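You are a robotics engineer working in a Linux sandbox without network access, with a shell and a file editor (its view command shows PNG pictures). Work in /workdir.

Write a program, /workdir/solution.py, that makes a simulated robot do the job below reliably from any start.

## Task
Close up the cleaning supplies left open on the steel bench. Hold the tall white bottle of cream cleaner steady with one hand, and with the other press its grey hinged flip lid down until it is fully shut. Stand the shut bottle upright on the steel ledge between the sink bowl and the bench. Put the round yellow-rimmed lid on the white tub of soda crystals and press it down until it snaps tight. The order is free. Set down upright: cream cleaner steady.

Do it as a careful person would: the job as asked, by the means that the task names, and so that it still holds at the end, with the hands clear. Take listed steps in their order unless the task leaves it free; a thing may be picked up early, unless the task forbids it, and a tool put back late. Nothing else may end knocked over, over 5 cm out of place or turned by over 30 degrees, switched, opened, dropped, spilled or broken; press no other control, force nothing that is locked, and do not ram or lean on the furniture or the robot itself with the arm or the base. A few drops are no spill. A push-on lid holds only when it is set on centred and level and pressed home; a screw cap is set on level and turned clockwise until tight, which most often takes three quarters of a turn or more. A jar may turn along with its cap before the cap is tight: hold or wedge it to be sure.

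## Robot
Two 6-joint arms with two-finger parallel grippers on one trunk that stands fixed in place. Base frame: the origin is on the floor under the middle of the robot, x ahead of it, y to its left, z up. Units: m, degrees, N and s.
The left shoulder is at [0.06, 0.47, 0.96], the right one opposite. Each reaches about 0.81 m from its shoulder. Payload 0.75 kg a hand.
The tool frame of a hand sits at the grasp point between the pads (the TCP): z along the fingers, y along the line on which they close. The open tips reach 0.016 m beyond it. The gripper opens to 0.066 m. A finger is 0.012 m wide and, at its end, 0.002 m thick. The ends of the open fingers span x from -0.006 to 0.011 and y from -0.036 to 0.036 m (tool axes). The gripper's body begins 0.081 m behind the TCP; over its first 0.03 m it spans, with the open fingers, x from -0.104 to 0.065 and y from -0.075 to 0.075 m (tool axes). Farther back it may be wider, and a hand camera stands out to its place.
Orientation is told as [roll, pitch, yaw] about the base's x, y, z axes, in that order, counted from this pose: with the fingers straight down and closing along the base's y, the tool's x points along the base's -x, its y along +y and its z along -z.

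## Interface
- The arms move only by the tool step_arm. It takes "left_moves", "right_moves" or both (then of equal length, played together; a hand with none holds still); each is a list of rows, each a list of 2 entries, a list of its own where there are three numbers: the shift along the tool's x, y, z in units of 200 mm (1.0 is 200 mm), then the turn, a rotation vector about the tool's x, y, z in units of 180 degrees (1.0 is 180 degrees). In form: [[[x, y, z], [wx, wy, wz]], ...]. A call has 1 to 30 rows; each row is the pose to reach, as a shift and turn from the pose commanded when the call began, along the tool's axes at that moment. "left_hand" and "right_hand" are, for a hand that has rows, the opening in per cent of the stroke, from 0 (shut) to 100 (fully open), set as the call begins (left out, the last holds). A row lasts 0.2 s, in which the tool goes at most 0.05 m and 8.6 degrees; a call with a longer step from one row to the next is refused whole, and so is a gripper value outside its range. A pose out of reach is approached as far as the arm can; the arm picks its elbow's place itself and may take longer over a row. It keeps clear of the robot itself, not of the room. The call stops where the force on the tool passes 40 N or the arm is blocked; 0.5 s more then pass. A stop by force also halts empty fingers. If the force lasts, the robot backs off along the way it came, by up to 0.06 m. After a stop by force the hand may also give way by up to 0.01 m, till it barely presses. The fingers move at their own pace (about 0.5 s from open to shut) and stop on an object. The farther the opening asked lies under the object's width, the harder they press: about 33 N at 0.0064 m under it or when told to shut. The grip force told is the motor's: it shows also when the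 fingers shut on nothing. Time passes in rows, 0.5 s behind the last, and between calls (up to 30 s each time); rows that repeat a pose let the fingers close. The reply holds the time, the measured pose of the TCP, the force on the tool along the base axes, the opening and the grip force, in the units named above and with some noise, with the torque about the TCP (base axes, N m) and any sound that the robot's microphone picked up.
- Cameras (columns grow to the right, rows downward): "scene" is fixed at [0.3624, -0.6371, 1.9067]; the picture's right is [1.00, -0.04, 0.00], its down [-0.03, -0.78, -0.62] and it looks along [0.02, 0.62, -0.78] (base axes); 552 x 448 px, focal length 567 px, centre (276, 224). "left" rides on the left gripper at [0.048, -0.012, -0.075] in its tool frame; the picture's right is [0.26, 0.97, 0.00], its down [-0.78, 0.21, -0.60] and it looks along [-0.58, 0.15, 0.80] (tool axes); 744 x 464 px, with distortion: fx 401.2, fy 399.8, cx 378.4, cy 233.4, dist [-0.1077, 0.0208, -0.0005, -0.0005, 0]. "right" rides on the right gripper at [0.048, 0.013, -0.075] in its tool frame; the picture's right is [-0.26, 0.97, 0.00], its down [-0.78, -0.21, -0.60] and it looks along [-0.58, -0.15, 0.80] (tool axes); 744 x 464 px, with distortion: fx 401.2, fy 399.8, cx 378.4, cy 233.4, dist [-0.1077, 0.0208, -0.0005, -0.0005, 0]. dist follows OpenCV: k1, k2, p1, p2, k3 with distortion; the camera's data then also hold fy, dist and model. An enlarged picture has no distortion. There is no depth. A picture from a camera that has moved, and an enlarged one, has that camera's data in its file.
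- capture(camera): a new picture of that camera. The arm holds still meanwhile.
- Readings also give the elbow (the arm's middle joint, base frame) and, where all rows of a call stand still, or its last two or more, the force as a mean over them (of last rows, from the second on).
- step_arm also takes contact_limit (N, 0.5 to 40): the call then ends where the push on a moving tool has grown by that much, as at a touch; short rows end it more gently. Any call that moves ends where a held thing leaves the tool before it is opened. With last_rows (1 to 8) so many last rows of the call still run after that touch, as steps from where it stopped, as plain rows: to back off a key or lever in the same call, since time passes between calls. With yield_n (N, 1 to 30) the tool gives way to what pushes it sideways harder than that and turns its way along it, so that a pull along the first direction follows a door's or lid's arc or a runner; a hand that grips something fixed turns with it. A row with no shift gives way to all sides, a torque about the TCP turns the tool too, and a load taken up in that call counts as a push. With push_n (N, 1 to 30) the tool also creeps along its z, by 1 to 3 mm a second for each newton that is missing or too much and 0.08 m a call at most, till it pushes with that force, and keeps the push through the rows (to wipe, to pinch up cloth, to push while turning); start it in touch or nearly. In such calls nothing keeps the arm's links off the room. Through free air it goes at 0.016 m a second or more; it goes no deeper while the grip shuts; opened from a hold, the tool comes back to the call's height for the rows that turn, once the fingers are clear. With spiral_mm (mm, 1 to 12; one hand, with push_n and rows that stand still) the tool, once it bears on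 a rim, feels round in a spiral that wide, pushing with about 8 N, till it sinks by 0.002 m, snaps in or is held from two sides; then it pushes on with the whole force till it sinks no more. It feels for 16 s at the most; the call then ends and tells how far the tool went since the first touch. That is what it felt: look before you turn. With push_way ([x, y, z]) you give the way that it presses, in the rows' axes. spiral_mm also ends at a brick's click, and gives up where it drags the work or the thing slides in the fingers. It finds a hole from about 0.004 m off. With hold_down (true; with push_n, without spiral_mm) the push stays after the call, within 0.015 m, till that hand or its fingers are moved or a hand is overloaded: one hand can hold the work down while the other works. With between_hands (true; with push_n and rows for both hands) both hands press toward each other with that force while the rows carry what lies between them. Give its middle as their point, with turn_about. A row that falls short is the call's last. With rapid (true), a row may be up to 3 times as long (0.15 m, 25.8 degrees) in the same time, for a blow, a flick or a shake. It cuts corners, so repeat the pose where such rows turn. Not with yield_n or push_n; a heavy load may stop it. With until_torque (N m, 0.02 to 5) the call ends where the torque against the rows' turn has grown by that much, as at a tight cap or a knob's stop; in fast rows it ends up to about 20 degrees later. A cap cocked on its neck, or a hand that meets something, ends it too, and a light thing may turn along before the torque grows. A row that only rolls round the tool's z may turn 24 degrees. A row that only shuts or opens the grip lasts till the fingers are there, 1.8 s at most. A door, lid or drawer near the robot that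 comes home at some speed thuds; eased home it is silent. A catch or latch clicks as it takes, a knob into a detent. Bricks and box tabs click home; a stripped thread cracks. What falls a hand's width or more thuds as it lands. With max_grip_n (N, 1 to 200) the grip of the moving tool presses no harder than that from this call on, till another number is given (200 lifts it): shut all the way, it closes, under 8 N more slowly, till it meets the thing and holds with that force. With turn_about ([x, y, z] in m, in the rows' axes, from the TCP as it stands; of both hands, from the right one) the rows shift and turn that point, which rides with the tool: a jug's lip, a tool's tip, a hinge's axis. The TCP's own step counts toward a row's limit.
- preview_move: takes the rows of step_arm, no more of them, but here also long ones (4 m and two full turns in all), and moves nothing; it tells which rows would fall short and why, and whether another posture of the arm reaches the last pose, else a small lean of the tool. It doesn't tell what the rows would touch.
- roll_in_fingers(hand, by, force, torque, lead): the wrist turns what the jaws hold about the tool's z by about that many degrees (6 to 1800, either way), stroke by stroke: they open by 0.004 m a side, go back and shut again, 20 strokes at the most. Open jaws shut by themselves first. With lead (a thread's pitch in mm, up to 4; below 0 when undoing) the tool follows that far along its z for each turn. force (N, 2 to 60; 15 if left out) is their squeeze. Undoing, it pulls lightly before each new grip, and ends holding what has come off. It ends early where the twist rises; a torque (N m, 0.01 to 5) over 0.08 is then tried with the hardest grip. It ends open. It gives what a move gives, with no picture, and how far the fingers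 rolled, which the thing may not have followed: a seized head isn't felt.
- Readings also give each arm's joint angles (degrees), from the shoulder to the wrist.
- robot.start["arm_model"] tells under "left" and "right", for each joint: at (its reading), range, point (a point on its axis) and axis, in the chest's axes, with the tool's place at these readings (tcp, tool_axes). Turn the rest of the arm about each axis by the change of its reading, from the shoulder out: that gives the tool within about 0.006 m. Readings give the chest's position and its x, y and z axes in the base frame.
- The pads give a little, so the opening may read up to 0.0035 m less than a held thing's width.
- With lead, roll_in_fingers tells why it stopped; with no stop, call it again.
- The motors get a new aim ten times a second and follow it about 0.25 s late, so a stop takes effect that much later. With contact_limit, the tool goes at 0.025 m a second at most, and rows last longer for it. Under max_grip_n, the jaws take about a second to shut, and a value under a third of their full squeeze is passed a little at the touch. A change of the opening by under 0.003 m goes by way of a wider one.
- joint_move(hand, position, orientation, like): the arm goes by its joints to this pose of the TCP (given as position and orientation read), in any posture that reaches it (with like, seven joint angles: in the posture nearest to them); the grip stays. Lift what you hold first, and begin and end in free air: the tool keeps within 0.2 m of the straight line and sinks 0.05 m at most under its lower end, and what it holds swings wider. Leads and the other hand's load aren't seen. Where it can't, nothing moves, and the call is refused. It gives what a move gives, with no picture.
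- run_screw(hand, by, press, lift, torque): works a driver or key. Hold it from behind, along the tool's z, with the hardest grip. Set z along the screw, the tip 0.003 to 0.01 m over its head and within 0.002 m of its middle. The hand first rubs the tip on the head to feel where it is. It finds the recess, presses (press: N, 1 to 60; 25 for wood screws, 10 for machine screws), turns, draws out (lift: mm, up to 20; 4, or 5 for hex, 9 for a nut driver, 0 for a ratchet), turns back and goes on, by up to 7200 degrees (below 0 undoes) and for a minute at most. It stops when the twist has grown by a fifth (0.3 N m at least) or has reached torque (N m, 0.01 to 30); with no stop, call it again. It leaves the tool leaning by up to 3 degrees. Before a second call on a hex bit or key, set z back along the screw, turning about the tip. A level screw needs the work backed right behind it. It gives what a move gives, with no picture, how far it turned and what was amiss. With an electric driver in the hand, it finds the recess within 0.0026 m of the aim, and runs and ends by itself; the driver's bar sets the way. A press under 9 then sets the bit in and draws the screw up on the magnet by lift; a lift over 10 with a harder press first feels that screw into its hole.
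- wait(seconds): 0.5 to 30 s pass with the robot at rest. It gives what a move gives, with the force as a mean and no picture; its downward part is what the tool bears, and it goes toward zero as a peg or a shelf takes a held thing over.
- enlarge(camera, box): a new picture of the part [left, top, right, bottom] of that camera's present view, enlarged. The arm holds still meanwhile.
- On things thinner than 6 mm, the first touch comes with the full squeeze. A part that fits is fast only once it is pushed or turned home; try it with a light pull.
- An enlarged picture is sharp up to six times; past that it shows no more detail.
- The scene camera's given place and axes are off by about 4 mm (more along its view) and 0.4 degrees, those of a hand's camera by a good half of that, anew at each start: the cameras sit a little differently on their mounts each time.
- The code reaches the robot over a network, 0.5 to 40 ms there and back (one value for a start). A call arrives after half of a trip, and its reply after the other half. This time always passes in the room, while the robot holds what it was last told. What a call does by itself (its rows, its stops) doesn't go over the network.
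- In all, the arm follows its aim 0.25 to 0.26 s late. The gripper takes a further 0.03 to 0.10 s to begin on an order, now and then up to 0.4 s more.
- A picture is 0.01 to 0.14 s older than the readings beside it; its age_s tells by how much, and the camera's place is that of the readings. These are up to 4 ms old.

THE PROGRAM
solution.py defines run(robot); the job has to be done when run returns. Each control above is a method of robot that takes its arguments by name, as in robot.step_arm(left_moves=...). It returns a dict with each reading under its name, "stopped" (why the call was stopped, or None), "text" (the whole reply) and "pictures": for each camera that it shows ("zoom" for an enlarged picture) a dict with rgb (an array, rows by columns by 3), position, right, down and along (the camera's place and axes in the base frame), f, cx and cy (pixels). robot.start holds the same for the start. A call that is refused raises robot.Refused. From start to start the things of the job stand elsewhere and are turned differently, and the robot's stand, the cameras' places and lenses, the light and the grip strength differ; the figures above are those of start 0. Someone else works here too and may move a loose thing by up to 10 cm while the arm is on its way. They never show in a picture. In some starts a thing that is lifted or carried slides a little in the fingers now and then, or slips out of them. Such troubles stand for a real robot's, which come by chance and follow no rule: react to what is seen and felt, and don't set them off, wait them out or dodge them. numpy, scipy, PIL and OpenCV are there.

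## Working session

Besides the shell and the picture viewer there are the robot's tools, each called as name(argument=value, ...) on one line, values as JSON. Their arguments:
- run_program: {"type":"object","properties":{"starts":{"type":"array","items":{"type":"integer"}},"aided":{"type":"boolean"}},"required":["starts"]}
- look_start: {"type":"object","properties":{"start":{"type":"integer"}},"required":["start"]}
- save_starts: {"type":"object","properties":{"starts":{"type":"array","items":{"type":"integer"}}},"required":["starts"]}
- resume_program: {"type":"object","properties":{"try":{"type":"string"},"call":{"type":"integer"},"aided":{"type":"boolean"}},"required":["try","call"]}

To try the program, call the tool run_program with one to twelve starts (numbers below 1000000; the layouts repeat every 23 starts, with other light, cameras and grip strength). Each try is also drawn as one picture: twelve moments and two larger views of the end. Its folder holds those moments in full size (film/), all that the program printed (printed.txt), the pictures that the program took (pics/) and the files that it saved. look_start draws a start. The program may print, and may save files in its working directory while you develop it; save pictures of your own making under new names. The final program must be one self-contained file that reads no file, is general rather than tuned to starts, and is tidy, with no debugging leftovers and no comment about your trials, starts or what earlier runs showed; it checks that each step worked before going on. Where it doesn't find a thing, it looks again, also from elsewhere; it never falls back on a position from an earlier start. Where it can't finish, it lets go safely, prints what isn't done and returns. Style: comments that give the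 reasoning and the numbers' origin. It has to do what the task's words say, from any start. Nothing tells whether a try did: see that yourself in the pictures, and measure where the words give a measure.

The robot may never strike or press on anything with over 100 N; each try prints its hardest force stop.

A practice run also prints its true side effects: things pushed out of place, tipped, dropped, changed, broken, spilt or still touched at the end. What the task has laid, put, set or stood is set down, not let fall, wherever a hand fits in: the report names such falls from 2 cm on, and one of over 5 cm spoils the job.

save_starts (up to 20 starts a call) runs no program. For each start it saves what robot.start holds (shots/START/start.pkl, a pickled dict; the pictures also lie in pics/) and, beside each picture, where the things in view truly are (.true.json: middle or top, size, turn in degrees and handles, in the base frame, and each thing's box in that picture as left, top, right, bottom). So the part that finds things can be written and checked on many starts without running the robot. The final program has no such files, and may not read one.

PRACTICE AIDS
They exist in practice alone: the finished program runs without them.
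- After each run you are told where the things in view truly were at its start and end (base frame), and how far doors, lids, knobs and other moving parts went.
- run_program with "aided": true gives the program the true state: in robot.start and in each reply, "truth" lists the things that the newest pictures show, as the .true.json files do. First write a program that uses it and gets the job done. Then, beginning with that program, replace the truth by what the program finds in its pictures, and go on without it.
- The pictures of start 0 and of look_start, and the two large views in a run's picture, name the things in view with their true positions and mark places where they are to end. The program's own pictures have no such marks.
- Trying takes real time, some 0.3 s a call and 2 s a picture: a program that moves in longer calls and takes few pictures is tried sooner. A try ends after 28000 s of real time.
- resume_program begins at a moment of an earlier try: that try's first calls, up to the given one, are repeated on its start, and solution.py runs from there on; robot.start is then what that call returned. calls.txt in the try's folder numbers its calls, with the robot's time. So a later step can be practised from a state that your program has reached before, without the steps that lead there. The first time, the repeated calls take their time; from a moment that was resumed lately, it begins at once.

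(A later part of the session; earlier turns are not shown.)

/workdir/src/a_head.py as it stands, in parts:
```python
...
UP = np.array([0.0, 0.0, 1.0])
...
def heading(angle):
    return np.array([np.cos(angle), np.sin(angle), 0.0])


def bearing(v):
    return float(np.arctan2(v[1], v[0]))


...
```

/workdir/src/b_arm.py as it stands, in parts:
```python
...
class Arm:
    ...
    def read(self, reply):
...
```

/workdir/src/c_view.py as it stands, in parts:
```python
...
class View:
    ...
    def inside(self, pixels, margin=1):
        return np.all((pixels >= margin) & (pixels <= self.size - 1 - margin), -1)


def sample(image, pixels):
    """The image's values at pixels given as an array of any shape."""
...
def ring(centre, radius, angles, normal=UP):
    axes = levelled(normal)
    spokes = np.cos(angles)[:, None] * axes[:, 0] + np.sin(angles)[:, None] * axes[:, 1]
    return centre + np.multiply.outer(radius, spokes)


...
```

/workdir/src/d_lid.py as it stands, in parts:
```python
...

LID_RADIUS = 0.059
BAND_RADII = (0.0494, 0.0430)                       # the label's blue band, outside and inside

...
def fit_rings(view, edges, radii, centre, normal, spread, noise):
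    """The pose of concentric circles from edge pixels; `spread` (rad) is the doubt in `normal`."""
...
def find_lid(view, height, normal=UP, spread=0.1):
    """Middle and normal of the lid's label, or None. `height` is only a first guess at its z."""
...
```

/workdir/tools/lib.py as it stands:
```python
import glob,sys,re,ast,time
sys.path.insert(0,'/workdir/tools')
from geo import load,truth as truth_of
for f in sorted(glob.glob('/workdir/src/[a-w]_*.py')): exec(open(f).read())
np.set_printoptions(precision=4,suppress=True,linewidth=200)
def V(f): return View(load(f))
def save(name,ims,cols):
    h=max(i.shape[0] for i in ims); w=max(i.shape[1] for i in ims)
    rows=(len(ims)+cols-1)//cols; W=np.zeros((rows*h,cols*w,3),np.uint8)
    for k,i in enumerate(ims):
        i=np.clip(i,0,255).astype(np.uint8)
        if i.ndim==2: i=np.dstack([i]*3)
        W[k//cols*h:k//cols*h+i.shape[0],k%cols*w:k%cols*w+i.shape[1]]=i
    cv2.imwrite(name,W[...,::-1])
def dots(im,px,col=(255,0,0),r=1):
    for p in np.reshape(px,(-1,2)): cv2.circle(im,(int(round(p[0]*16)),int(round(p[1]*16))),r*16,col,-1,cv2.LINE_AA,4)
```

View /workdir/view/m.png

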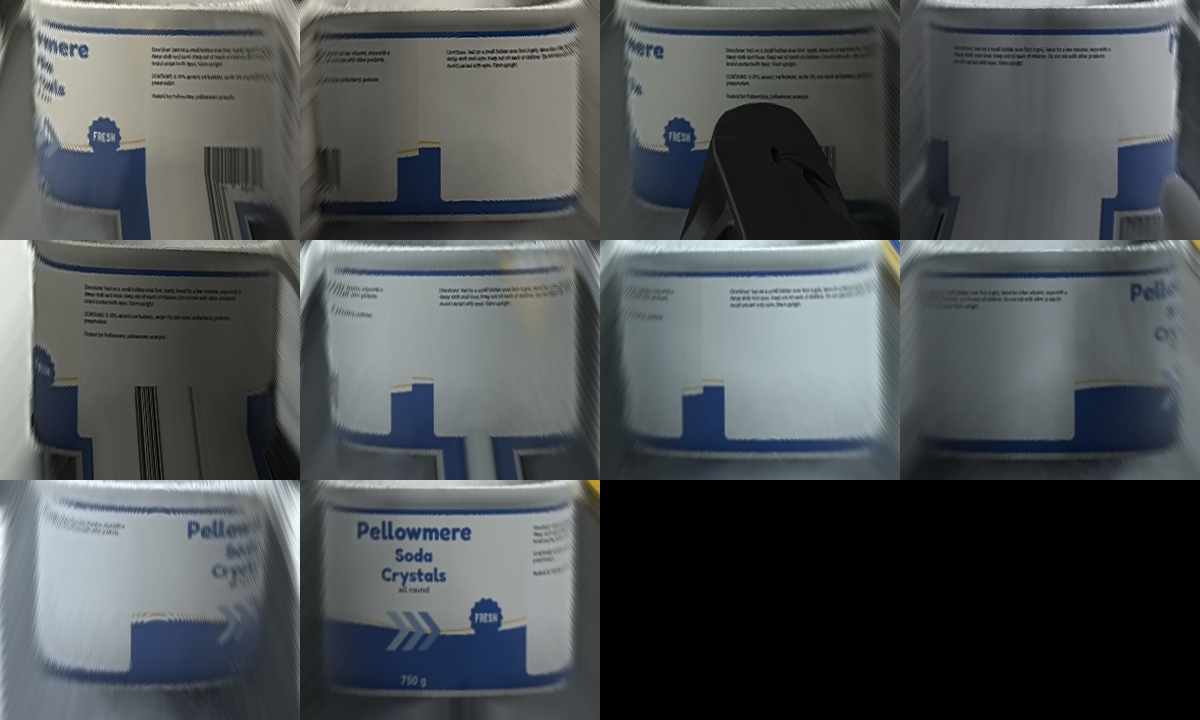

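```bash
cd /workdir; cat > src/f_tub.py <<'EOF'
# ---------------------------------------------------------------- the tub in pictures

# Measured in enlarged pictures: the rim shows as a thin bright line, with a blue stripe under it.
TUB_HEIGHT = 0.107
RIM_RADIUS = 0.0541
STRIPE = (0.0531, 0.0132)                           # its radius, and how far it lies under the rim


def spot_tubs(view, height, middle, reach, step):
    """Likely middles of the tub's rim within `reach` of `middle`, as (score, place), best first."""
    pixel = np.linalg.norm(middle - view.eye) / view.focal[0]
    soft = np.log(cv2.GaussianBlur(view.rgb, (0, 0), max(0.5, 0.4 * step / pixel)) + 8)
    count, margin = int(reach / step), int(0.07 / step)
    grid = np.moveaxis(np.mgrid[-count - margin:count + margin + 1, -count - margin:count + margin + 1], 0, 2)
    flat = middle[:2] + step * grid

    def from_above(image, z):
        pixels = view.pixels(np.dstack([flat, np.full(flat.shape[:2], z)]))
        return np.where(view.inside(pixels), sample(image, pixels), np.nan)

    def across(image, radius, angle, width):
        """For every middle: the values inside, on and outside a circle, at this bearing."""
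        spots = np.outer(radius + width * np.array([-1, 0, 1]), heading(angle)[:2]) / step
        return [image[i:i + 2 * count + 1, j:j + 2 * count + 1] for i, j in np.rint(spots).astype(int) + margin]

    light = from_above(soft.mean(2), height)
    blue = from_above(soft[..., 2] - soft[..., 0], height - STRIPE[1])
    width = max(2 * step, 1.3 * pixel)
    rim = stripe = 0
    for angle in np.linspace(0, 2 * np.pi, 48, endpoint=False):
        inner, on, outer = across(light, RIM_RADIUS, angle, width)
        rim += np.nan_to_num(np.clip((on - np.minimum(inner, outer)) / 0.15, 0, 1)) / 48
    for angle in bearing(view.eye - middle) + np.linspace(-1, 1, 20):
        inner, on, outer = across(blue, STRIPE[0], angle, width)
        stripe += np.nan_to_num(np.clip((on - np.maximum(inner, outer)) / 0.08, 0, 1)) / 20
    score = 0.6 * rim + 0.4 * ndimage.maximum_filter(stripe, 3)
    peaks = np.argwhere(score == ndimage.maximum_filter(score, int(0.04 / step)))
    peaks = sorted(peaks, key=lambda at: -score[tuple(at)])[:3]
    return [(score[tuple(at)], np.r_[middle[:2] + step * (at - count), height]) for at in peaks]


def fit_tub(view, middle, spread):
    """Middle and normal of the open tub's rim from a rough place, or None."""
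    pixel = np.linalg.norm(middle - view.eye) / view.focal[0]
    light = np.log(cv2.GaussianBlur(view.rgb.mean(2), (0, 0), 0.6) + 8)
    angles, normal = np.linspace(0, 2 * np.pi, 150, endpoint=False), UP
    for reach in (0.006, 0.003, 0.0015):
        pixels = view.pixels(ring(middle, RIM_RADIUS + np.arange(-reach - 0.002, reach + 0.002, 0.0001), angles, normal))
        profile = sample(light, pixels)
        # A line, not a step: brighter than what lies on either side.
        lift = profile[20:-20] - np.maximum(profile[8:-32], profile[32:-8])
        step = profile[20:-20] - np.minimum(profile[8:-32], profile[32:-8])
        strength = np.sqrt(np.maximum(lift, 0) * np.maximum(step, 0))
        found = pixels[20 + strength.argmax(0), np.arange(len(angles))]
        good = (strength.max(0) > 0.03) & view.inside(found)
        if good.sum() < 50:
            return None
        middle, normal, miss = fit_rings(view, [found[good]], [RIM_RADIUS], middle, normal, spread, 0.0003)
    return (middle, normal, int(np.sum(miss < max(0.0005, pixel))))


EOF
cat > /tmp/t.py <<'EOF'
exec(open('/workdir/tools/lib.py').read())
for s in range(40):
    v=V(f'shots/{s}/pics/000_scene.png'); U=np.array(truth_of(s)['soda crystals tub']['centre']); U[2]=0.995
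    t=time.time(); r=spot_tubs(v,0.995,np.array([0.45,-0.12,0.995]),0.25,0.0015)
    px=v.pixels(U); m=min(px.min(),(v.size-px).min())*np.linalg.norm(U-v.eye)/v.focal[0]
    print(s,[(round(float(a),2),int(1000*np.linalg.norm(p-U))) for a,p in r],'margin %.2f'%m,round(time.time()-t,2))
for s in [0,2,5,7,9,11,12,17,18,20,22,26]:
    v=V(f'runs/023_start{s}/pics/001_zoom.png'); T=truth_of(s); U=np.array(T['soda crystals tub']['centre']); U[2]=0.995
    r=spot_tubs(v,0.995,U,0.03,0.001); f=fit_tub(v,r[0][1],0.007)
    l=find_lid(v,0.8955,UP,0.007)
    print(s,[round(float(a),2) for a,p in r],f and (1000*(f[0]-U),f[1],f[2]), l and (1000*(l[0]-T['lid']['centre']-[0,0,0.0025]),l[2]))
EOF
python /tmp/t.py
```

```text
0 [(0.65, 8), (0.46, 165), (0.43, 246)] margin 0.23 0.15
1 [(0.74, 4), (0.52, 297), (0.49, 245)] margin 0.28 0.12
2 [(0.72, 6), (0.5, 354), (0.5, 362)] margin 0.54 0.11
3 [(0.62, 5), (0.5, 181), (0.47, 305)] margin 0.33 0.11
4 [(0.56, 16), (0.54, 291), (0.48, 297)] margin 0.42 0.12
5 [(0.5, 8), (0.44, 292), (0.41, 342)] margin 0.44 0.11
6 [(0.61, 3), (0.48, 182), (0.48, 320)] margin 0.34 0.1
7 [(0.7, 4), (0.7, 4), (0.53, 214)] margin 0.32 0.11
8 [(0.69, 1), (0.44, 299), (0.38, 208)] margin 0.43 0.1
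9 [(0.72, 24), (0.54, 290), (0.47, 310)] margin 0.53 0.1
10 [(0.73, 5), (0.51, 245), (0.5, 277)] margin 0.27 0.1
11 [(0.78, 14), (0.54, 71), (0.51, 174)] margin 0.36 0.11
12 [(0.66, 15), (0.5, 66), (0.47, 200)] margin 0.27 0.1
13 [(0.7, 3), (0.45, 300), (0.44, 275)] margin 0.38 0.1
14 [(0.58, 21), (0.51, 249), (0.48, 227)] margin 0.31 0.1
15 [(0.73, 7), (0.54, 355), (0.51, 50)] margin 0.44 0.11
16 [(0.63, 7), (0.46, 270), (0.46, 266)] margin 0.27 0.1
17 [(0.72, 10), (0.48, 131), (0.43, 32)] margin 0.28 0.16
18 [(0.69, 10), (0.45, 338), (0.43, 257)] margin 0.47 0.12
19 [(0.66, 3), (0.52, 311), (0.47, 220)] margin 0.44 0.11
20 [(0.6, 13), (0.49, 219), (0.48, 253)] margin 0.48 0.11
21 [(0.63, 4), (0.5, 313), (0.49, 295)] margin 0.40 0.11
22 [(0.66, 9), (0.52, 327), (0.52, 314)] margin 0.36 0.11
23 [(0.63, 13), (0.51, 140), (0.44, 184)] margin 0.29 0.11
24 [(0.77, 5), (0.52, 45), (0.5, 298)] margin 0.28 0.1
25 [(0.65, 2), (0.48, 331), (0.47, 32)] margin 0.23 0.11
26 [(0.65, 7), (0.46, 298), (0.43, 279)] margin 0.49 0.1
27 [(0.81, 7), (0.54, 54), (0.52, 178)] margin 0.24 0.1
28 [(0.62, 7), (0.54, 28), (0.47, 163)] margin 0.24 0.11
29 [(0.87, 6), (0.49, 247), (0.48, 241)] margin 0.27 0.1
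30 [(0.59, 9), (0.45, 261), (0.44, 237)] margin 0.36 0.11
31 [(0.68, 3), (0.52, 163), (0.45, 275)] margin 0.29 0.11
32 [(0.59, 6), (0.5, 317), (0.48, 161)] margin 0.26 0.1
33 [(0.62, 2), (0.5, 244), (0.48, 166)] margin 0.35 0.11
34 [(0.66, 8), (0.52, 70), (0.47, 157)] margin 0.47 0.11
35 [(0.69, 7), (0.52, 233), (0.46, 266)] margin 0.47 0.11
36 [(0.68, 8), (0.49, 286), (0.46, 299)] margin 0.44 0.1
37 [(0.7, 6), (0.49, 61), (0.44, 258)] margin 0.31 0.1
38 [(0.72, 7), (0.53, 346), (0.53, 352)] margin 0.44 0.11
39 [(0.69, 12), (0.49, 197), (0.47, 298)] margin 0.29 0.1
0 [0.96, 0.96] (array([ 3.9538, -7.1435,  1.0875]), array([-0.0099,  0.0023,  0.9999]), 148) None
2 [0.97, 0.3] (array([-3.68  , -1.0408,  4.374 ]), array([-0.0029, -0.0057,  1.    ]), 119) (array([  2.0662, -19.5203, -13.4063]), 137)
5 [0.67, 0.28] (array([ 3.6627,  4.5537, -5.1735]), array([-0.0067,  0.0018,  1.    ]), 105) (array([  9.8652, -11.7919, -26.3831]), 168)
7 [0.98, 0.98] (array([ 3.9149,  1.3684, -1.1054]), array([-0.0115,  0.0045,  0.9999]), 142) None
9 [0.99, 0.34, 0.14] (array([-5.7062, 14.6381, -9.9506]), array([ 0.003 , -0.0102,  0.9999]), 104) (array([  2.3909,  -9.8895, -39.0467]), 157)
11 [0.99, 0.27, 0.22] (array([ 7.9696, 10.4576, -2.8366]), array([-0.0054, -0.0061,  1.    ]), 123) (array([  8.4733,  -9.96  , -27.1401]), 194)
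12 [0.98, 0.14] (array([  0.1428, -14.5371,  -0.2589]), array([0.0059, 0.0221, 0.9997]), 129) None
17 [0.95, 0.32] (array([ 6.2918, -6.4811,  5.9338]), array([-0.0108,  0.0031,  0.9999]), 150) None
18 [1.0] (array([-9.5608, -3.1227,  2.4856]), array([0.0046, 0.0023, 1.    ]), 121) (array([  1.3379, -24.6488, -26.6744]), 176)
20 [1.0] (array([-5.648 , -7.1061,  6.0679]), array([0.0007, 0.0047, 1.    ]), 129) (array([ -3.128 , -32.2475, -19.4771]), 76)
22 [0.84, 0.84, 0.45] (array([-6.2643,  8.0761, -0.468 ]), array([-0.0021, -0.0107,  0.9999]), 148) None
26 [1.0, 1.0, 0.15] (array([-1.1795,  2.8674, -4.4885]), array([-0.0009, -0.006 ,  1.    ]), 136) (array([ 10.6562, -13.7232, -24.5928]), 188)
```

```bash
cd /workdir; sed -i 's/^LID_RADIUS = 0.059/LID_RADIUS = 0.058/; s/^BAND_RADII = (0.0494, 0.0430)/BAND_RADII = (0.0483, 0.0421)/' src/d_lid.py
cat > /tmp/t.py <<'EOF'
exec(open('/workdir/tools/lib.py').read())
ims=[]
for s in [0,2,5,7,9,11,12,17,18,20,22,26]:
    T=truth_of(s); L=np.array(T['lid']['centre']) if 'lid' in T else None
    for f in ('009_scene','006_left'):
        v=V(f'runs/023_start{s}/pics/{f}.png')
        g=np.mgrid[0.9:0.15:-0.0025,0.55:0.0:-0.0025]; P=np.dstack([g[0],g[1],0*g[0]+0.884]); px=v.pixels(P)
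        im=(sample(v.rgb,px)*v.inside(px)[...,None]).astype(np.uint8).copy()
        if L is not None: dots(im,[(0.55-L[1]-0.525)/0.0025,(0.9-L[0]-0.22)/0.0025],(0,255,0),2)
        ims.append(im)
save('view/m.png',ims,6)
EOF
python /tmp/t.py
```

```text
(no output)
```

View /workdir/view/m.png

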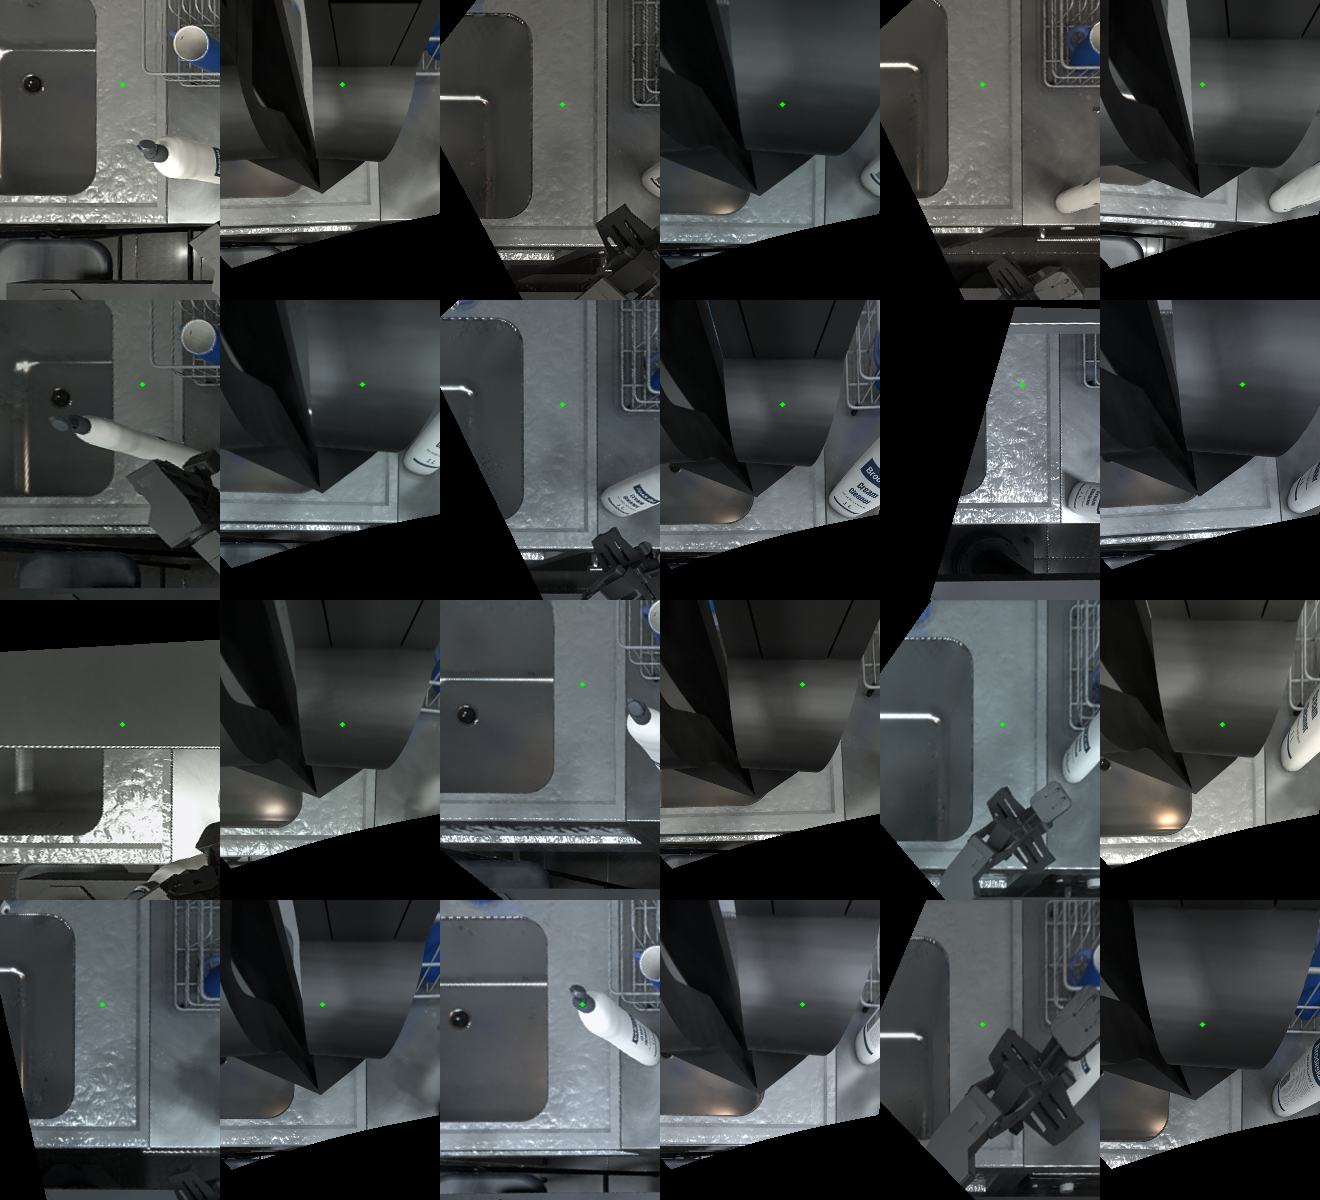

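```bash
cd /workdir; cat > src/g_bench.py <<'EOF'
# ---------------------------------------------------------------- the bench and the ledge in pictures

# The fitted furniture, measured once. Where the robot stands in front of it is found anew.
BENCH_TOP = 0.888
LEDGE_TOP = 0.880
LEDGE_FROM_FRONT = 0.355                            # its middle, from the front edge of the bench
LEDGE_TO_BOWL = 0.075                               # from its middle to the bowl, on the left
LEDGE_TO_JOINT = 0.110                              # and to the joint with the bench, on the right
STRIP = 0.002                                       # the pitch at which lines are searched for


def strips(view, origin, along, length, width):
    """Log brightness on a level patch: rows run along `along`, and follow each other leftward."""
    across, ahead = np.mgrid[0:width:STRIP, 0:length:2 * STRIP]
    pixels = view.pixels(origin + ahead[..., None] * along + across[..., None] * np.cross(UP, along))
    light = sample(np.log(cv2.GaussianBlur(view.rgb.mean(2), (0, 0), 0.6) + 8), pixels)
    return np.where(view.inside(pixels), ndimage.uniform_filter1d(light, 3, axis=1), np.nan)


def rises(light, rows):
    """How much brighter it is so many rows on than so many rows back."""
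    rise = np.roll(light, -rows, 0) - np.roll(light, rows, 0)
    rise[:rows] = rise[-rows:] = np.nan
    return rise


def find_edge(view, y, slant):
    """A point of the bench's front edge near this y, and the level way inward from it; or None.
    The edge runs within `slant` (rad) of the base's y."""
    best = (0, None)
    for angle in np.arange(-slant, slant + 1e-6, 0.004):
        inward = heading(angle)
        along = np.cross(inward, UP)
        middle = np.array([0.18, y, BENCH_TOP])
        light = strips(view, middle - 0.25 * along, along, 0.5, 0.26)
        # The steel is brighter than the cupboard under it, and without lines of its own.
        rise = np.minimum(np.fmax(rises(light, 2), 2 * (light - np.roll(light, 2, 0))), rises(light, 6) + 0.05)
        share = np.nan_to_num(np.clip(rise / 0.25, 0, 1)).mean(1)
        lines = np.nan_to_num(np.clip(np.abs(rises(light, 1)) / 0.25, 0, 1)).mean(1)
        score = share - np.array([lines[k + 5:k + 25].max(initial=0) for k in range(len(lines))]) / 2
        if score.max() > best[0]:
            best = (score.max(), (middle + score.argmax() * STRIP * inward, inward))
    return best


def find_ledge(view, front, slant):
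    """The middle of the ledge, from the bowl's edge and the joint on either side of it; or None."""
    best = (0, None)
    for angle in np.arange(-slant, slant + 1e-6, 0.006):
        along = heading(angle)
        origin = np.array([front + 0.03, -0.05, LEDGE_TOP + 0.003])
        light = strips(view, origin, along, 0.5, 0.6)
        bowl = np.nan_to_num(np.clip(-rises(light, 2)[:, 25:] / 0.15, 0, 1))
        groove = np.minimum(np.roll(light, 2, 0), np.roll(light, -2, 0)) - light
        joint = np.nan_to_num(np.clip(groove / 0.06, 0, 1))
        bowl, joint = (ndimage.maximum_filter1d(x.mean(1) - ndimage.median_filter(x.mean(1), 21), 5) for x in (bowl, joint))
        rows = np.arange(round(LEDGE_TO_JOINT / STRIP), len(bowl) - round(LEDGE_TO_BOWL / STRIP))
        score = np.sqrt(np.maximum(bowl[rows + round(LEDGE_TO_BOWL / STRIP)], 0)
                        * np.maximum(joint[rows - round(LEDGE_TO_JOINT / STRIP)], 0))
        if score.max() > best[0]:
            second = np.where(np.abs(rows - rows[score.argmax()]) > 10, score, 0).max()
            best = (score.max(), origin + (LEDGE_FROM_FRONT - 0.03) * along
                    + rows[score.argmax()] * STRIP * np.cross(UP, along), second)
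    return best


EOF
cat > /tmp/t.py <<'EOF'
exec(open('/workdir/tools/lib.py').read())
def lid(s):
    for k in (s%23,s%23+23):
        T=truth_of(k) if k<40 else {}
        if 'lid' in T: return np.array(T['lid']['centre'])
for s in range(40):
    v=V(f'shots/{s}/pics/000_scene.png'); L=lid(s); t=time.time()
    sc,(p,n)=find_edge(v,-0.05,0.012); r=find_ledge(v,p[0],0.012)
    print(s,'edge %.2f %4d'%(sc,1000*(p[0]-L[0]+0.135)),' ledge %.2f/%.2f'%(r[0],r[2]),np.round(1000*(r[1]-L-[0.22,0.525,0]))[:2],end=' | ' if s%2==0 else '\n')
for s in [0,2,5,7,9,11,12,17,18,20,22,26]:
    L=lid(s); v=V(f'runs/023_start{s}/pics/009_scene.png'); r=find_ledge(v,L[0]-0.135,0.012)
    v=V(f'runs/023_start{s}/pics/003_right.png'); t=time.time(); l=find_lid(v,0.8955); sc,(p,n)=find_edge(v,L[1],0.12)
    print(s,' ledge %.2f/%.2f'%(r[0],r[2]),np.round(1000*(r[1]-L-[0.22,0.525,0]))[:2],'hand edge %.2f'%sc,l and round(1000*(l[0]-p)@n),np.degrees(bearing(n)).round(1),l and (np.round(1000*(l[0]-L)),l[1],l[2]),round(time.time()-t,2))
EOF
python /tmp/t.py
```

```text
0 edge 0.92    4  ledge 0.76/0.25 [ 7. -5.] | 1 edge 0.95    4  ledge 0.79/0.35 [5. 9.]
2 edge 0.87    2  ledge 0.53/0.19 [ 3. -5.] | 3 edge 0.96    3  ledge 0.75/0.26 [ 5. -7.]
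4 edge 0.92   -3  ledge 0.91/0.26 [ -3. -15.] | 5 edge 0.87    2  ledge 0.92/0.24 [1. 7.]
6 edge 0.87    2  ledge 0.83/0.07 [2. 1.] | 7 edge 0.34    8  ledge 0.65/0.10 [8. 3.]
8 edge 0.93    5  ledge 0.95/0.17 [7. 1.] | 9 edge 0.86   -7  ledge 0.81/0.23 [-7. 19.]
10 edge 0.83    7  ledge 0.69/0.27 [7. 9.] | 11 edge 0.71 -113  ledge 0.54/0.12 [-113.   13.]
12 edge 0.41    8  ledge 0.35/0.09 [ 12. -19.] | 13 edge 0.91    0  ledge 0.76/0.21 [-1. -3.]
14 edge 0.97   -5  ledge 0.73/0.30 [-1. 25.] | 15 edge 0.90   -3  ledge 0.91/0.59 [-1.  1.]
16 edge 0.81   -7  ledge 0.59/0.25 [-3.  1.] | 17 edge 0.94    8  ledge 0.93/0.09 [10. -5.]
18 edge 0.96   -7  ledge 0.79/0.22 [-7. -7.] | 19 edge 0.89    3  ledge 0.94/0.25 [ 6. -7.]
20 edge 0.80   -5  ledge 0.87/0.19 [ -3. -13.] | 21 edge 0.85    4  ledge 0.97/0.12 [6. 1.]
22 edge 0.79   -7  ledge 0.82/0.10 [-10.  13.] | 23 edge 0.80    2  ledge 0.88/0.36 [ 1. 17.]
24 edge 0.89    6  ledge 0.71/0.29 [ 7. -5.] | 25 edge 0.69    0  ledge 0.68/0.27 [-1.  1.]
26 edge 0.98   -1  ledge 0.47/0.24 [-3.  5.] | 27 edge 0.28   94  ledge 0.58/0.33 [95.  9.]
28 edge 0.85    6  ledge 0.85/0.37 [9. 7.] | 29 edge 0.95   -6  ledge 0.69/0.05 [-7.  1.]
30 edge 0.89   -1  ledge 0.96/0.14 [-3. 13.] | 31 edge 0.87    0  ledge 0.68/0.24 [-3. 11.]
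32 edge 0.93    2  ledge 0.84/0.41 [5. 9.] | 33 edge 0.81    6  ledge 0.61/0.22 [7. 1.]
34 edge 0.79   -3  ledge 0.13/0.04 [-3. -5.] | 35 edge 0.51  -11  ledge 0.82/0.20 [-9. -5.]
36 edge 0.95    0  ledge 0.90/0.54 [ 3. -9.] | 37 edge 0.85    4  ledge 0.72/0.38 [ 7. -3.]
38 edge 0.60   -5  ledge 0.73/0.26 [-3. -5.] | 39 edge 0.90   14  ledge 0.79/0.31 [15.  3.]
0  ledge 0.79/0.29 [ 2. -5.] hand edge 0.59 134 -0.9 (array([-14.,   8.,   1.]), array([ 0.0454, -0.0355,  0.9983]), 240) 0.77
2  ledge 0.91/0.19 [-0. -7.] hand edge 0.59 133 -2.5 (array([  2., -22.,   3.]), array([0.0027, 0.0535, 0.9986]), 240) 0.76
5  ledge 0.97/0.23 [-0.  7.] hand edge 0.56 130 -2.8 (array([-9., 15.,  6.]), array([ 0.0207, -0.055 ,  0.9983]), 240) 0.77
7  ledge 0.55/0.11 [-3.  3.] hand edge 0.69 133 -3.0 (array([  2., -17.,   9.]), array([-0.0126,  0.0317,  0.9994]), 240) 0.74
9  ledge 0.95/0.25 [-0. 17.] hand edge 0.65 132 -4.8 (array([  4., -33.,   9.]), array([-0.0081,  0.088 ,  0.9961]), 240) 0.75
11  ledge 0.55/0.12 [-2. 11.] hand edge 0.70 131 -2.3 (array([  5., -12.,   9.]), array([-0.0209,  0.0289,  0.9994]), 240) 0.74
12  ledge 0.34/0.09 [  3. -19.] hand edge 0.76 131 -1.6 (array([-0.,  2., -1.]), array([-0.0096, -0.0102,  0.9999]), 240) 0.74
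17  ledge 0.92/0.11 [ 1. -5.] hand edge 0.68 129 -3.9 (array([ 10., -24.,  16.]), array([-0.0505,  0.062 ,  0.9968]), 240) 0.74
18  ledge 0.79/0.19 [-0. -7.] hand edge 0.86 132 -0.2 (array([-6., 12.,  3.]), array([ 0.0132, -0.0484,  0.9987]), 240) 0.74
20  ledge 0.95/0.18 [  2. -13.] hand edge 0.45 129 -1.8 (array([ -5., -13.,  -2.]), array([0.0276, 0.0238, 0.9993]), 240) 0.75
22  ledge 0.84/0.11 [-3. 13.] hand edge 0.66 131 -3.9 (array([-15.,  18.,  -4.]), array([ 0.0205, -0.0825,  0.9964]), 232) 0.74
26  ledge 0.69/0.32 [-2.  5.] hand edge 0.81 131 2.3 (array([ 1., 21., 11.]), array([-0.0105, -0.0618,  0.998 ]), 187) 0.79
```

```bash
cd /workdir
awk '/^def see/,0' runs/017_start0/solution.py; cut -c1-210 runs/017_start4/printed.txt; cut -c1-200 runs/018_start7/printed.txt | tail -32
```

```text
def see(a,guess=None):
    v=a.look()
    r=None if guess is None else fit_collar(v,guess)
    if r is None:
        c=spot_collar(v,1.163); r=None if c is None else fit_collar(v,c)
    print('  see',a.side,None if r is None else (r[0],'tool',np.round(1000*a.axes.T@(r[0]-a.p),1)))
    return v,r
def run(robot):
    T=truth(robot.start); B=np.array(T['cream cleaner bottle']['centre']); F=T['cream cleaner flip lid']
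    C=np.array([B[0],B[1],1.163]); h=unit((np.array(F['pivot'])-C)*[1,1,0]); print('C',C,'hinge',np.degrees(bearing(h)))
    l=Arm(robot,'left'); r=Arm(robot,'right')
    H=D(np.arange(0,360,7.5)); A=D([0,5,10,20,30,40,50,60,70,85]); S=0; M={}; RR={}
    for a,sg,dip in ((r,1,28),(l,-1,15)):
        az=sg*max(sg*bearing(C-SHOULDER[a.side]),D(52)); u=heading(az)
        a.swing(C-0.16*u+0.04*UP,tool_axes(az,D(28)))
        v,(c,up)=see(a)
        R=tool_axes(az,D(dip)); RR[a.side]=R
        a.move(c-0.06*R[:,2],R); say(a,'near')
        v,(c,up)=see(a,c); S=S+flip_lid_scores(v,c,up,H,A); M[a.side]=c
    i,j=np.unravel_index(S.argmax(),S.shape); back=heading(H[i]); print('hinge',np.degrees(wrap(H[i])),np.degrees(A[j]))
    R=RR['left']; c=M['left']; G=np.array([0.002,0,0.006])
    l.move(c-R@(G+[0,0,0.015]),R,speed=0.08); v,(c,up)=see(l,c)
    l.move(c-R@G,R,speed=0.05,within=0.0015); say(l,'at'); v,(c,up)=see(l,c)
    l.grip(0.0,rows=4); say(l,'grip'); see(l,c); tell(robot,'cream cleaner bottle','left')
    R=RR['right']; top=M['right']+0.0249*UP; tip=R@[0.0081,0,TIP]
    r.move(r.p*[1,1,0]+(top-tip+0.035*UP)*UP,R,opening=0.0)
    r.move(top-tip+0.030*back+0.030*UP,R,speed=0.08,within=0.002); say(r,'start'); l.look()
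    r.follow([(top-tip-0.004*back+0.001*UP,R)],0.03); say(r,'swept'); tell(robot,'cream cleaner flip lid','left'); say(l)
    for d in (0.004,0.008,0.012,0.018,0.024):
        r.follow([(top-tip-0.004*back-d*UP,R)],0.02); say(r,'press'); t=tell(robot,'cream cleaner flip lid','left')
        if 'click' in r.text: print(r.text); break
    r.move(top-tip+0.03*UP,R,speed=0.05); r.move(r.p-0.07*R[:,2],R,opening=STROKE); r.look()
    v,x=see(l,c); say(l); tell(robot,'cream cleaner flip lid','left'); tell(robot,'cream cleaner bottle','left'); zoom_at(robot,C)
C [0.4   0.021 1.163] hinge 105.94539590092288
  see right (array([0.4062, 0.0147, 1.152 ]), 'tool', array([-31.3,  -5.8, 163.6]))
near right p [ 0.3757 -0.0278  1.1779] cmd-p [ 2.3 -0.3 10.8] F [-10. -11.  -7.] w 0.0662 0.1 q [54.1  1.6 85.8  2.2 30.9 -2.7]  []
  see right (array([0.4057, 0.0132, 1.1571]), 'tool', array([-5.7, -1.3, 54.6]))
  see left (array([0.3963, 0.0295, 1.1619]), 'tool', array([-46.8,   0.4, 141.6]))
near left p [0.3623 0.0768 1.1754] cmd-p [ 1.4 -1.8 10.1] F [-6.3 10.4 -5.5] w 0.0658 0.1 q [-52.4 -10.2 107.4  -0.5   8.1   0.6]  []
  see left (array([0.4026, 0.0266, 1.1608]), 'tool', array([-2.9,  1.4, 66. ]))
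hinge 104.99999999999999 50.0
  see left (array([0.4028, 0.0259, 1.1611]), 'tool', array([-0.3,  0.2, 21. ]))
at left p [0.4018 0.0326 1.1635] cmd-p [-6.5 -7.4 10.1] F [-9.2 18.4 -7.9] w 0.0649 0.1 q [-51.7   1.1  97.   -6.4   7.2   7. ]  []
  see left (array([0.4025, 0.0265, 1.1609]), 'tool', array([ 1.1, -3.1,  5.8]))
grip left p [0.3959 0.0266 1.1639] cmd-p [-0.6 -1.4  9.7] F [-5.7  9.4  0.2] w 0.0316 29.2 q [-52.6   1.3  96.7  -4.8   7.3   4.4]  []
  see left (array([0.4092, 0.0155, 1.1639]), 'tool', array([-4.4,  4. , 16.2]))
   TRUE cream cleaner bottle {'centre': [0.397, 0.018, 1.036], 'yaw': -25.0, 'tilt': 1, 'foot_top_z': [0.888, 1.185]}
start right p [0.3923 0.0334 1.2261] cmd-p [-1.8 -0.4 10.5] F [-10.  -19.3 -14.4] w 0.0002 22.8 q [57.3 16.1 56.7 -3.  45.3  3.1]  []
swept right p [0.4004 0.0005 1.2   ] cmd-p [-4.2 -8.6 23.1] F [11.3 17.7 10.8] w 0.0002 22.3 q [53.6  9.4 71.6  2.4 36.8 -2.5]  ['heard: click']
   TRUE cream cleaner flip lid {'centre': [0.395, 0.016, 1.185], 'handles': [[0.398, 0.002, 1.186]], 'axis': [-0.98, -0.22, -0.02], 'pivot': [0.392, 0.031, 1.175], 'now': -0.0}
 left p [0.3959 0.0266 1.1639] cmd-p [-0.6 -1.4  9.7] F [-5.7  9.4  0.2] w 0.0316 29.2 q [-52.6   1.3  96.7  -4.8   7.3   4.4]  []
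press right p [ 0.4003 -0.001   1.1998] cmd-p [-3.6 -6.4 17. ] F [10.7 15.6 10. ] w 0.0002 22.8 q [53.5  8.8 72.8  2.5 35.5 -2.5]  []
   TRUE cream cleaner flip lid {'centre': [0.395, 0.016, 1.185], 'handles': [[0.398, 0.002, 1.186]], 'axis': [-0.98, -0.22, -0.02], 'pivot': [0.392, 0.031, 1.175], 'now': -0.0}
press right p [0.3999 0.0012 1.1997] cmd-p [-0.4  0.5 -8.1] F [ 2.   2.4 10.9] w 0.0002 22.7 q [53.6  8.8 73.4  3.3 34.2 -3.5]  []
   TRUE cream cleaner flip lid {'centre': [0.395, 0.016, 1.185], 'handles': [[0.398, 0.002, 1.186]], 'axis': [-0.98, -0.22, -0.02], 'pivot': [0.392, 0.031, 1.175], 'now': -0.0}
press right p [0.4009 0.0016 1.1993] cmd-p [ -1.   -0.2 -11.7] F [ 4.2  5.4 13.1] w 0.0002 22.7 q [53.6  8.7 74.   3.  32.9 -3.4]  []
   TRUE cream cleaner flip lid {'centre': [0.395, 0.016, 1.185], 'handles': [[0.398, 0.002, 1.186]], 'axis': [-0.98, -0.22, -0.01], 'pivot': [0.392, 0.031, 1.175], 'now': -0.0}
press right p [ 0.3988 -0.0015  1.1994] cmd-p [ -0.1   1.4 -21.5] F [ 6.2  9.1 20.9] w 0.0002 23.1 q [53.6  7.9 75.   2.8 32.7 -3.2]  []
   TRUE cream cleaner flip lid {'centre': [0.396, 0.016, 1.185], 'handles': [[0.399, 0.002, 1.186]], 'axis': [-0.98, -0.22, -0.01], 'pivot': [0.392, 0.031, 1.175], 'now': -0.0}
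press right p [ 0.3991 -0.0004  1.1988] cmd-p [  0.6   2.  -23.2] F [ 7.4  8.8 22.9] w 0.0002 22.3 q [53.8  7.6 76.5  2.4 30.  -2.8]  []
   TRUE cream cleaner flip lid {'centre': [0.396, 0.016, 1.185], 'handles': [[0.399, 0.002, 1.186]], 'axis': [-0.98, -0.21, -0.01], 'pivot': [0.393, 0.031, 1.175], 'now': -0.0}
  see left None
 left p [0.3959 0.0266 1.1639] cmd-p [-0.6 -1.4  9.7] F [-5.7  9.4  0.2] w 0.0316 29.2 q [-52.6   1.3  96.7  -4.8   7.3   4.4]  []
   TRUE cream cleaner flip lid {'centre': [0.396, 0.016, 1.185], 'handles': [[0.399, 0.002, 1.186]], 'axis': [-0.98, -0.21, -0.01], 'pivot': [0.393, 0.031, 1.175], 'now': -0.0}
   TRUE cream cleaner bottle {'centre': [0.398, 0.017, 1.036], 'yaw': -26.0, 'tilt': 1, 'foot_top_z': [0.888, 1.185]}
  see left (array([0.48  , 0.0306, 1.1567]), 'tool', array([-0.1, -0.9, 21. ]))
at left p [0.4764 0.0351 1.16  ] cmd-p [ 0.9 -2.5 10. ] F [-12.1  10.9  -4.6] w 0.0661 0.1 q [-43.7  11.1  81.6 -24.4  19.2  26.2]  []
  see left (array([0.4802, 0.0302, 1.1573]), 'tool', array([0.5, 0. , 6.7]))
grip left p [0.4775 0.0345 1.1611] cmd-p [-0.2 -1.9  8.9] F [-5.5  7.   0.7] w 0.0322 31.9 q [-43.8  11.3  81.3 -23.2  18.9  24.8]  []
   TRUE cream cleaner bottle {'centre': [0.485, 0.039, 1.036], 'yaw': 76.0, 'tilt': 0, 'foot_top_z': [0.888, 1.184]}
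up dz 35.8 sense [0 0 1 0 0 1] extra [-0.16 -0.71 -0.61  0.14 -0.42 -0.42] q [-43.  13.  72. -17.  29.  18.] F [-16.   13.9 -15.5] 
   TRUE cream cleaner bottle {'centre': [0.484, 0.039, 1.072], 'yaw': 73.0, 'tilt': 1, 'foot_top_z': [0.923, 1.221]}
up dz 65.3 sense [1 0 1 0 0 1] extra [-0.02 -0.68 -0.64 -0.32 -0.55 -0.22] q [-44.  14.  64. -14.  35.  15.] F [-14.7  15.3 -17.2] 
   TRUE cream cleaner bottle {'centre': [0.483, 0.036, 1.101], 'yaw': 72.0, 'tilt': 1, 'foot_top_z': [0.953, 1.25]}
down dz 30.9 sense [0 1 0 1 1 0] extra [ 0.   -0.98 -0.93 -0.71 -0.3   0.26] q [-44.  13.  72. -16.  29.  18.] F [ 19.5 -18.5   2.1] 
   TRUE cream cleaner bottle {'centre': [0.485, 0.037, 1.067], 'yaw': 73.0, 'tilt': 1, 'foot_top_z': [0.919, 1.216]}
y dz 35.7 sense [0 1 0 0 1 1] extra [-0.27 -0.99 -0.6   0.68 -0.25 -0.94] q [-33.  -8.  97.  -1.  23.   1.] F [ 16.6 -10.9   2.6] 
   TRUE cream cleaner bottle {'centre': [0.487, 0.196, 1.07], 'yaw': 91.0, 'tilt': 1, 'foot_top_z': [0.921, 1.219]}
x dz 34.4 sense [0 0 1 0 0 1] extra [-0.1  -1.02 -0.01 -0.03 -0.85 -0.29] q [-23.  36.  35.   0.  42.   0.] F [-30.2  14.2 -20.1] 
   TRUE cream cleaner bottle {'centre': [0.698, 0.199, 1.068], 'yaw': 100.0, 'tilt': 1, 'foot_top_z': [0.92, 1.217]}
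Traceback (most recent call last):
  File "solution.py", line 607, in run
    go(goal+0.05*UP,R2,'x'); go(goal+0.08*UP,R2,'up'); go(goal+0.04*UP,R2,'down')
                             ~~^^^^^^^^^^^^^^^^^^^^^^
  File "solution.py", line 601, in go
    q0=l.q; l.follow([(p,R)],0.06);
            ~~~~~~~~^^^^^^^^^^^^^^
  File "solution.py", line 191, in follow
    commands, q, self.lead, moved = self.plan(poses, speed)
                                    ~~~~~~~~~^^^^^^^^^^^^^^
  File "solution.py", line 156, in plan
    raise Trouble(f"the {self.side} arm cannot reach {np.round(way[k + 1][0], 3)}")
<run_path>.Trouble: the left arm cannot reach [0.69  0.195 1.241]
```

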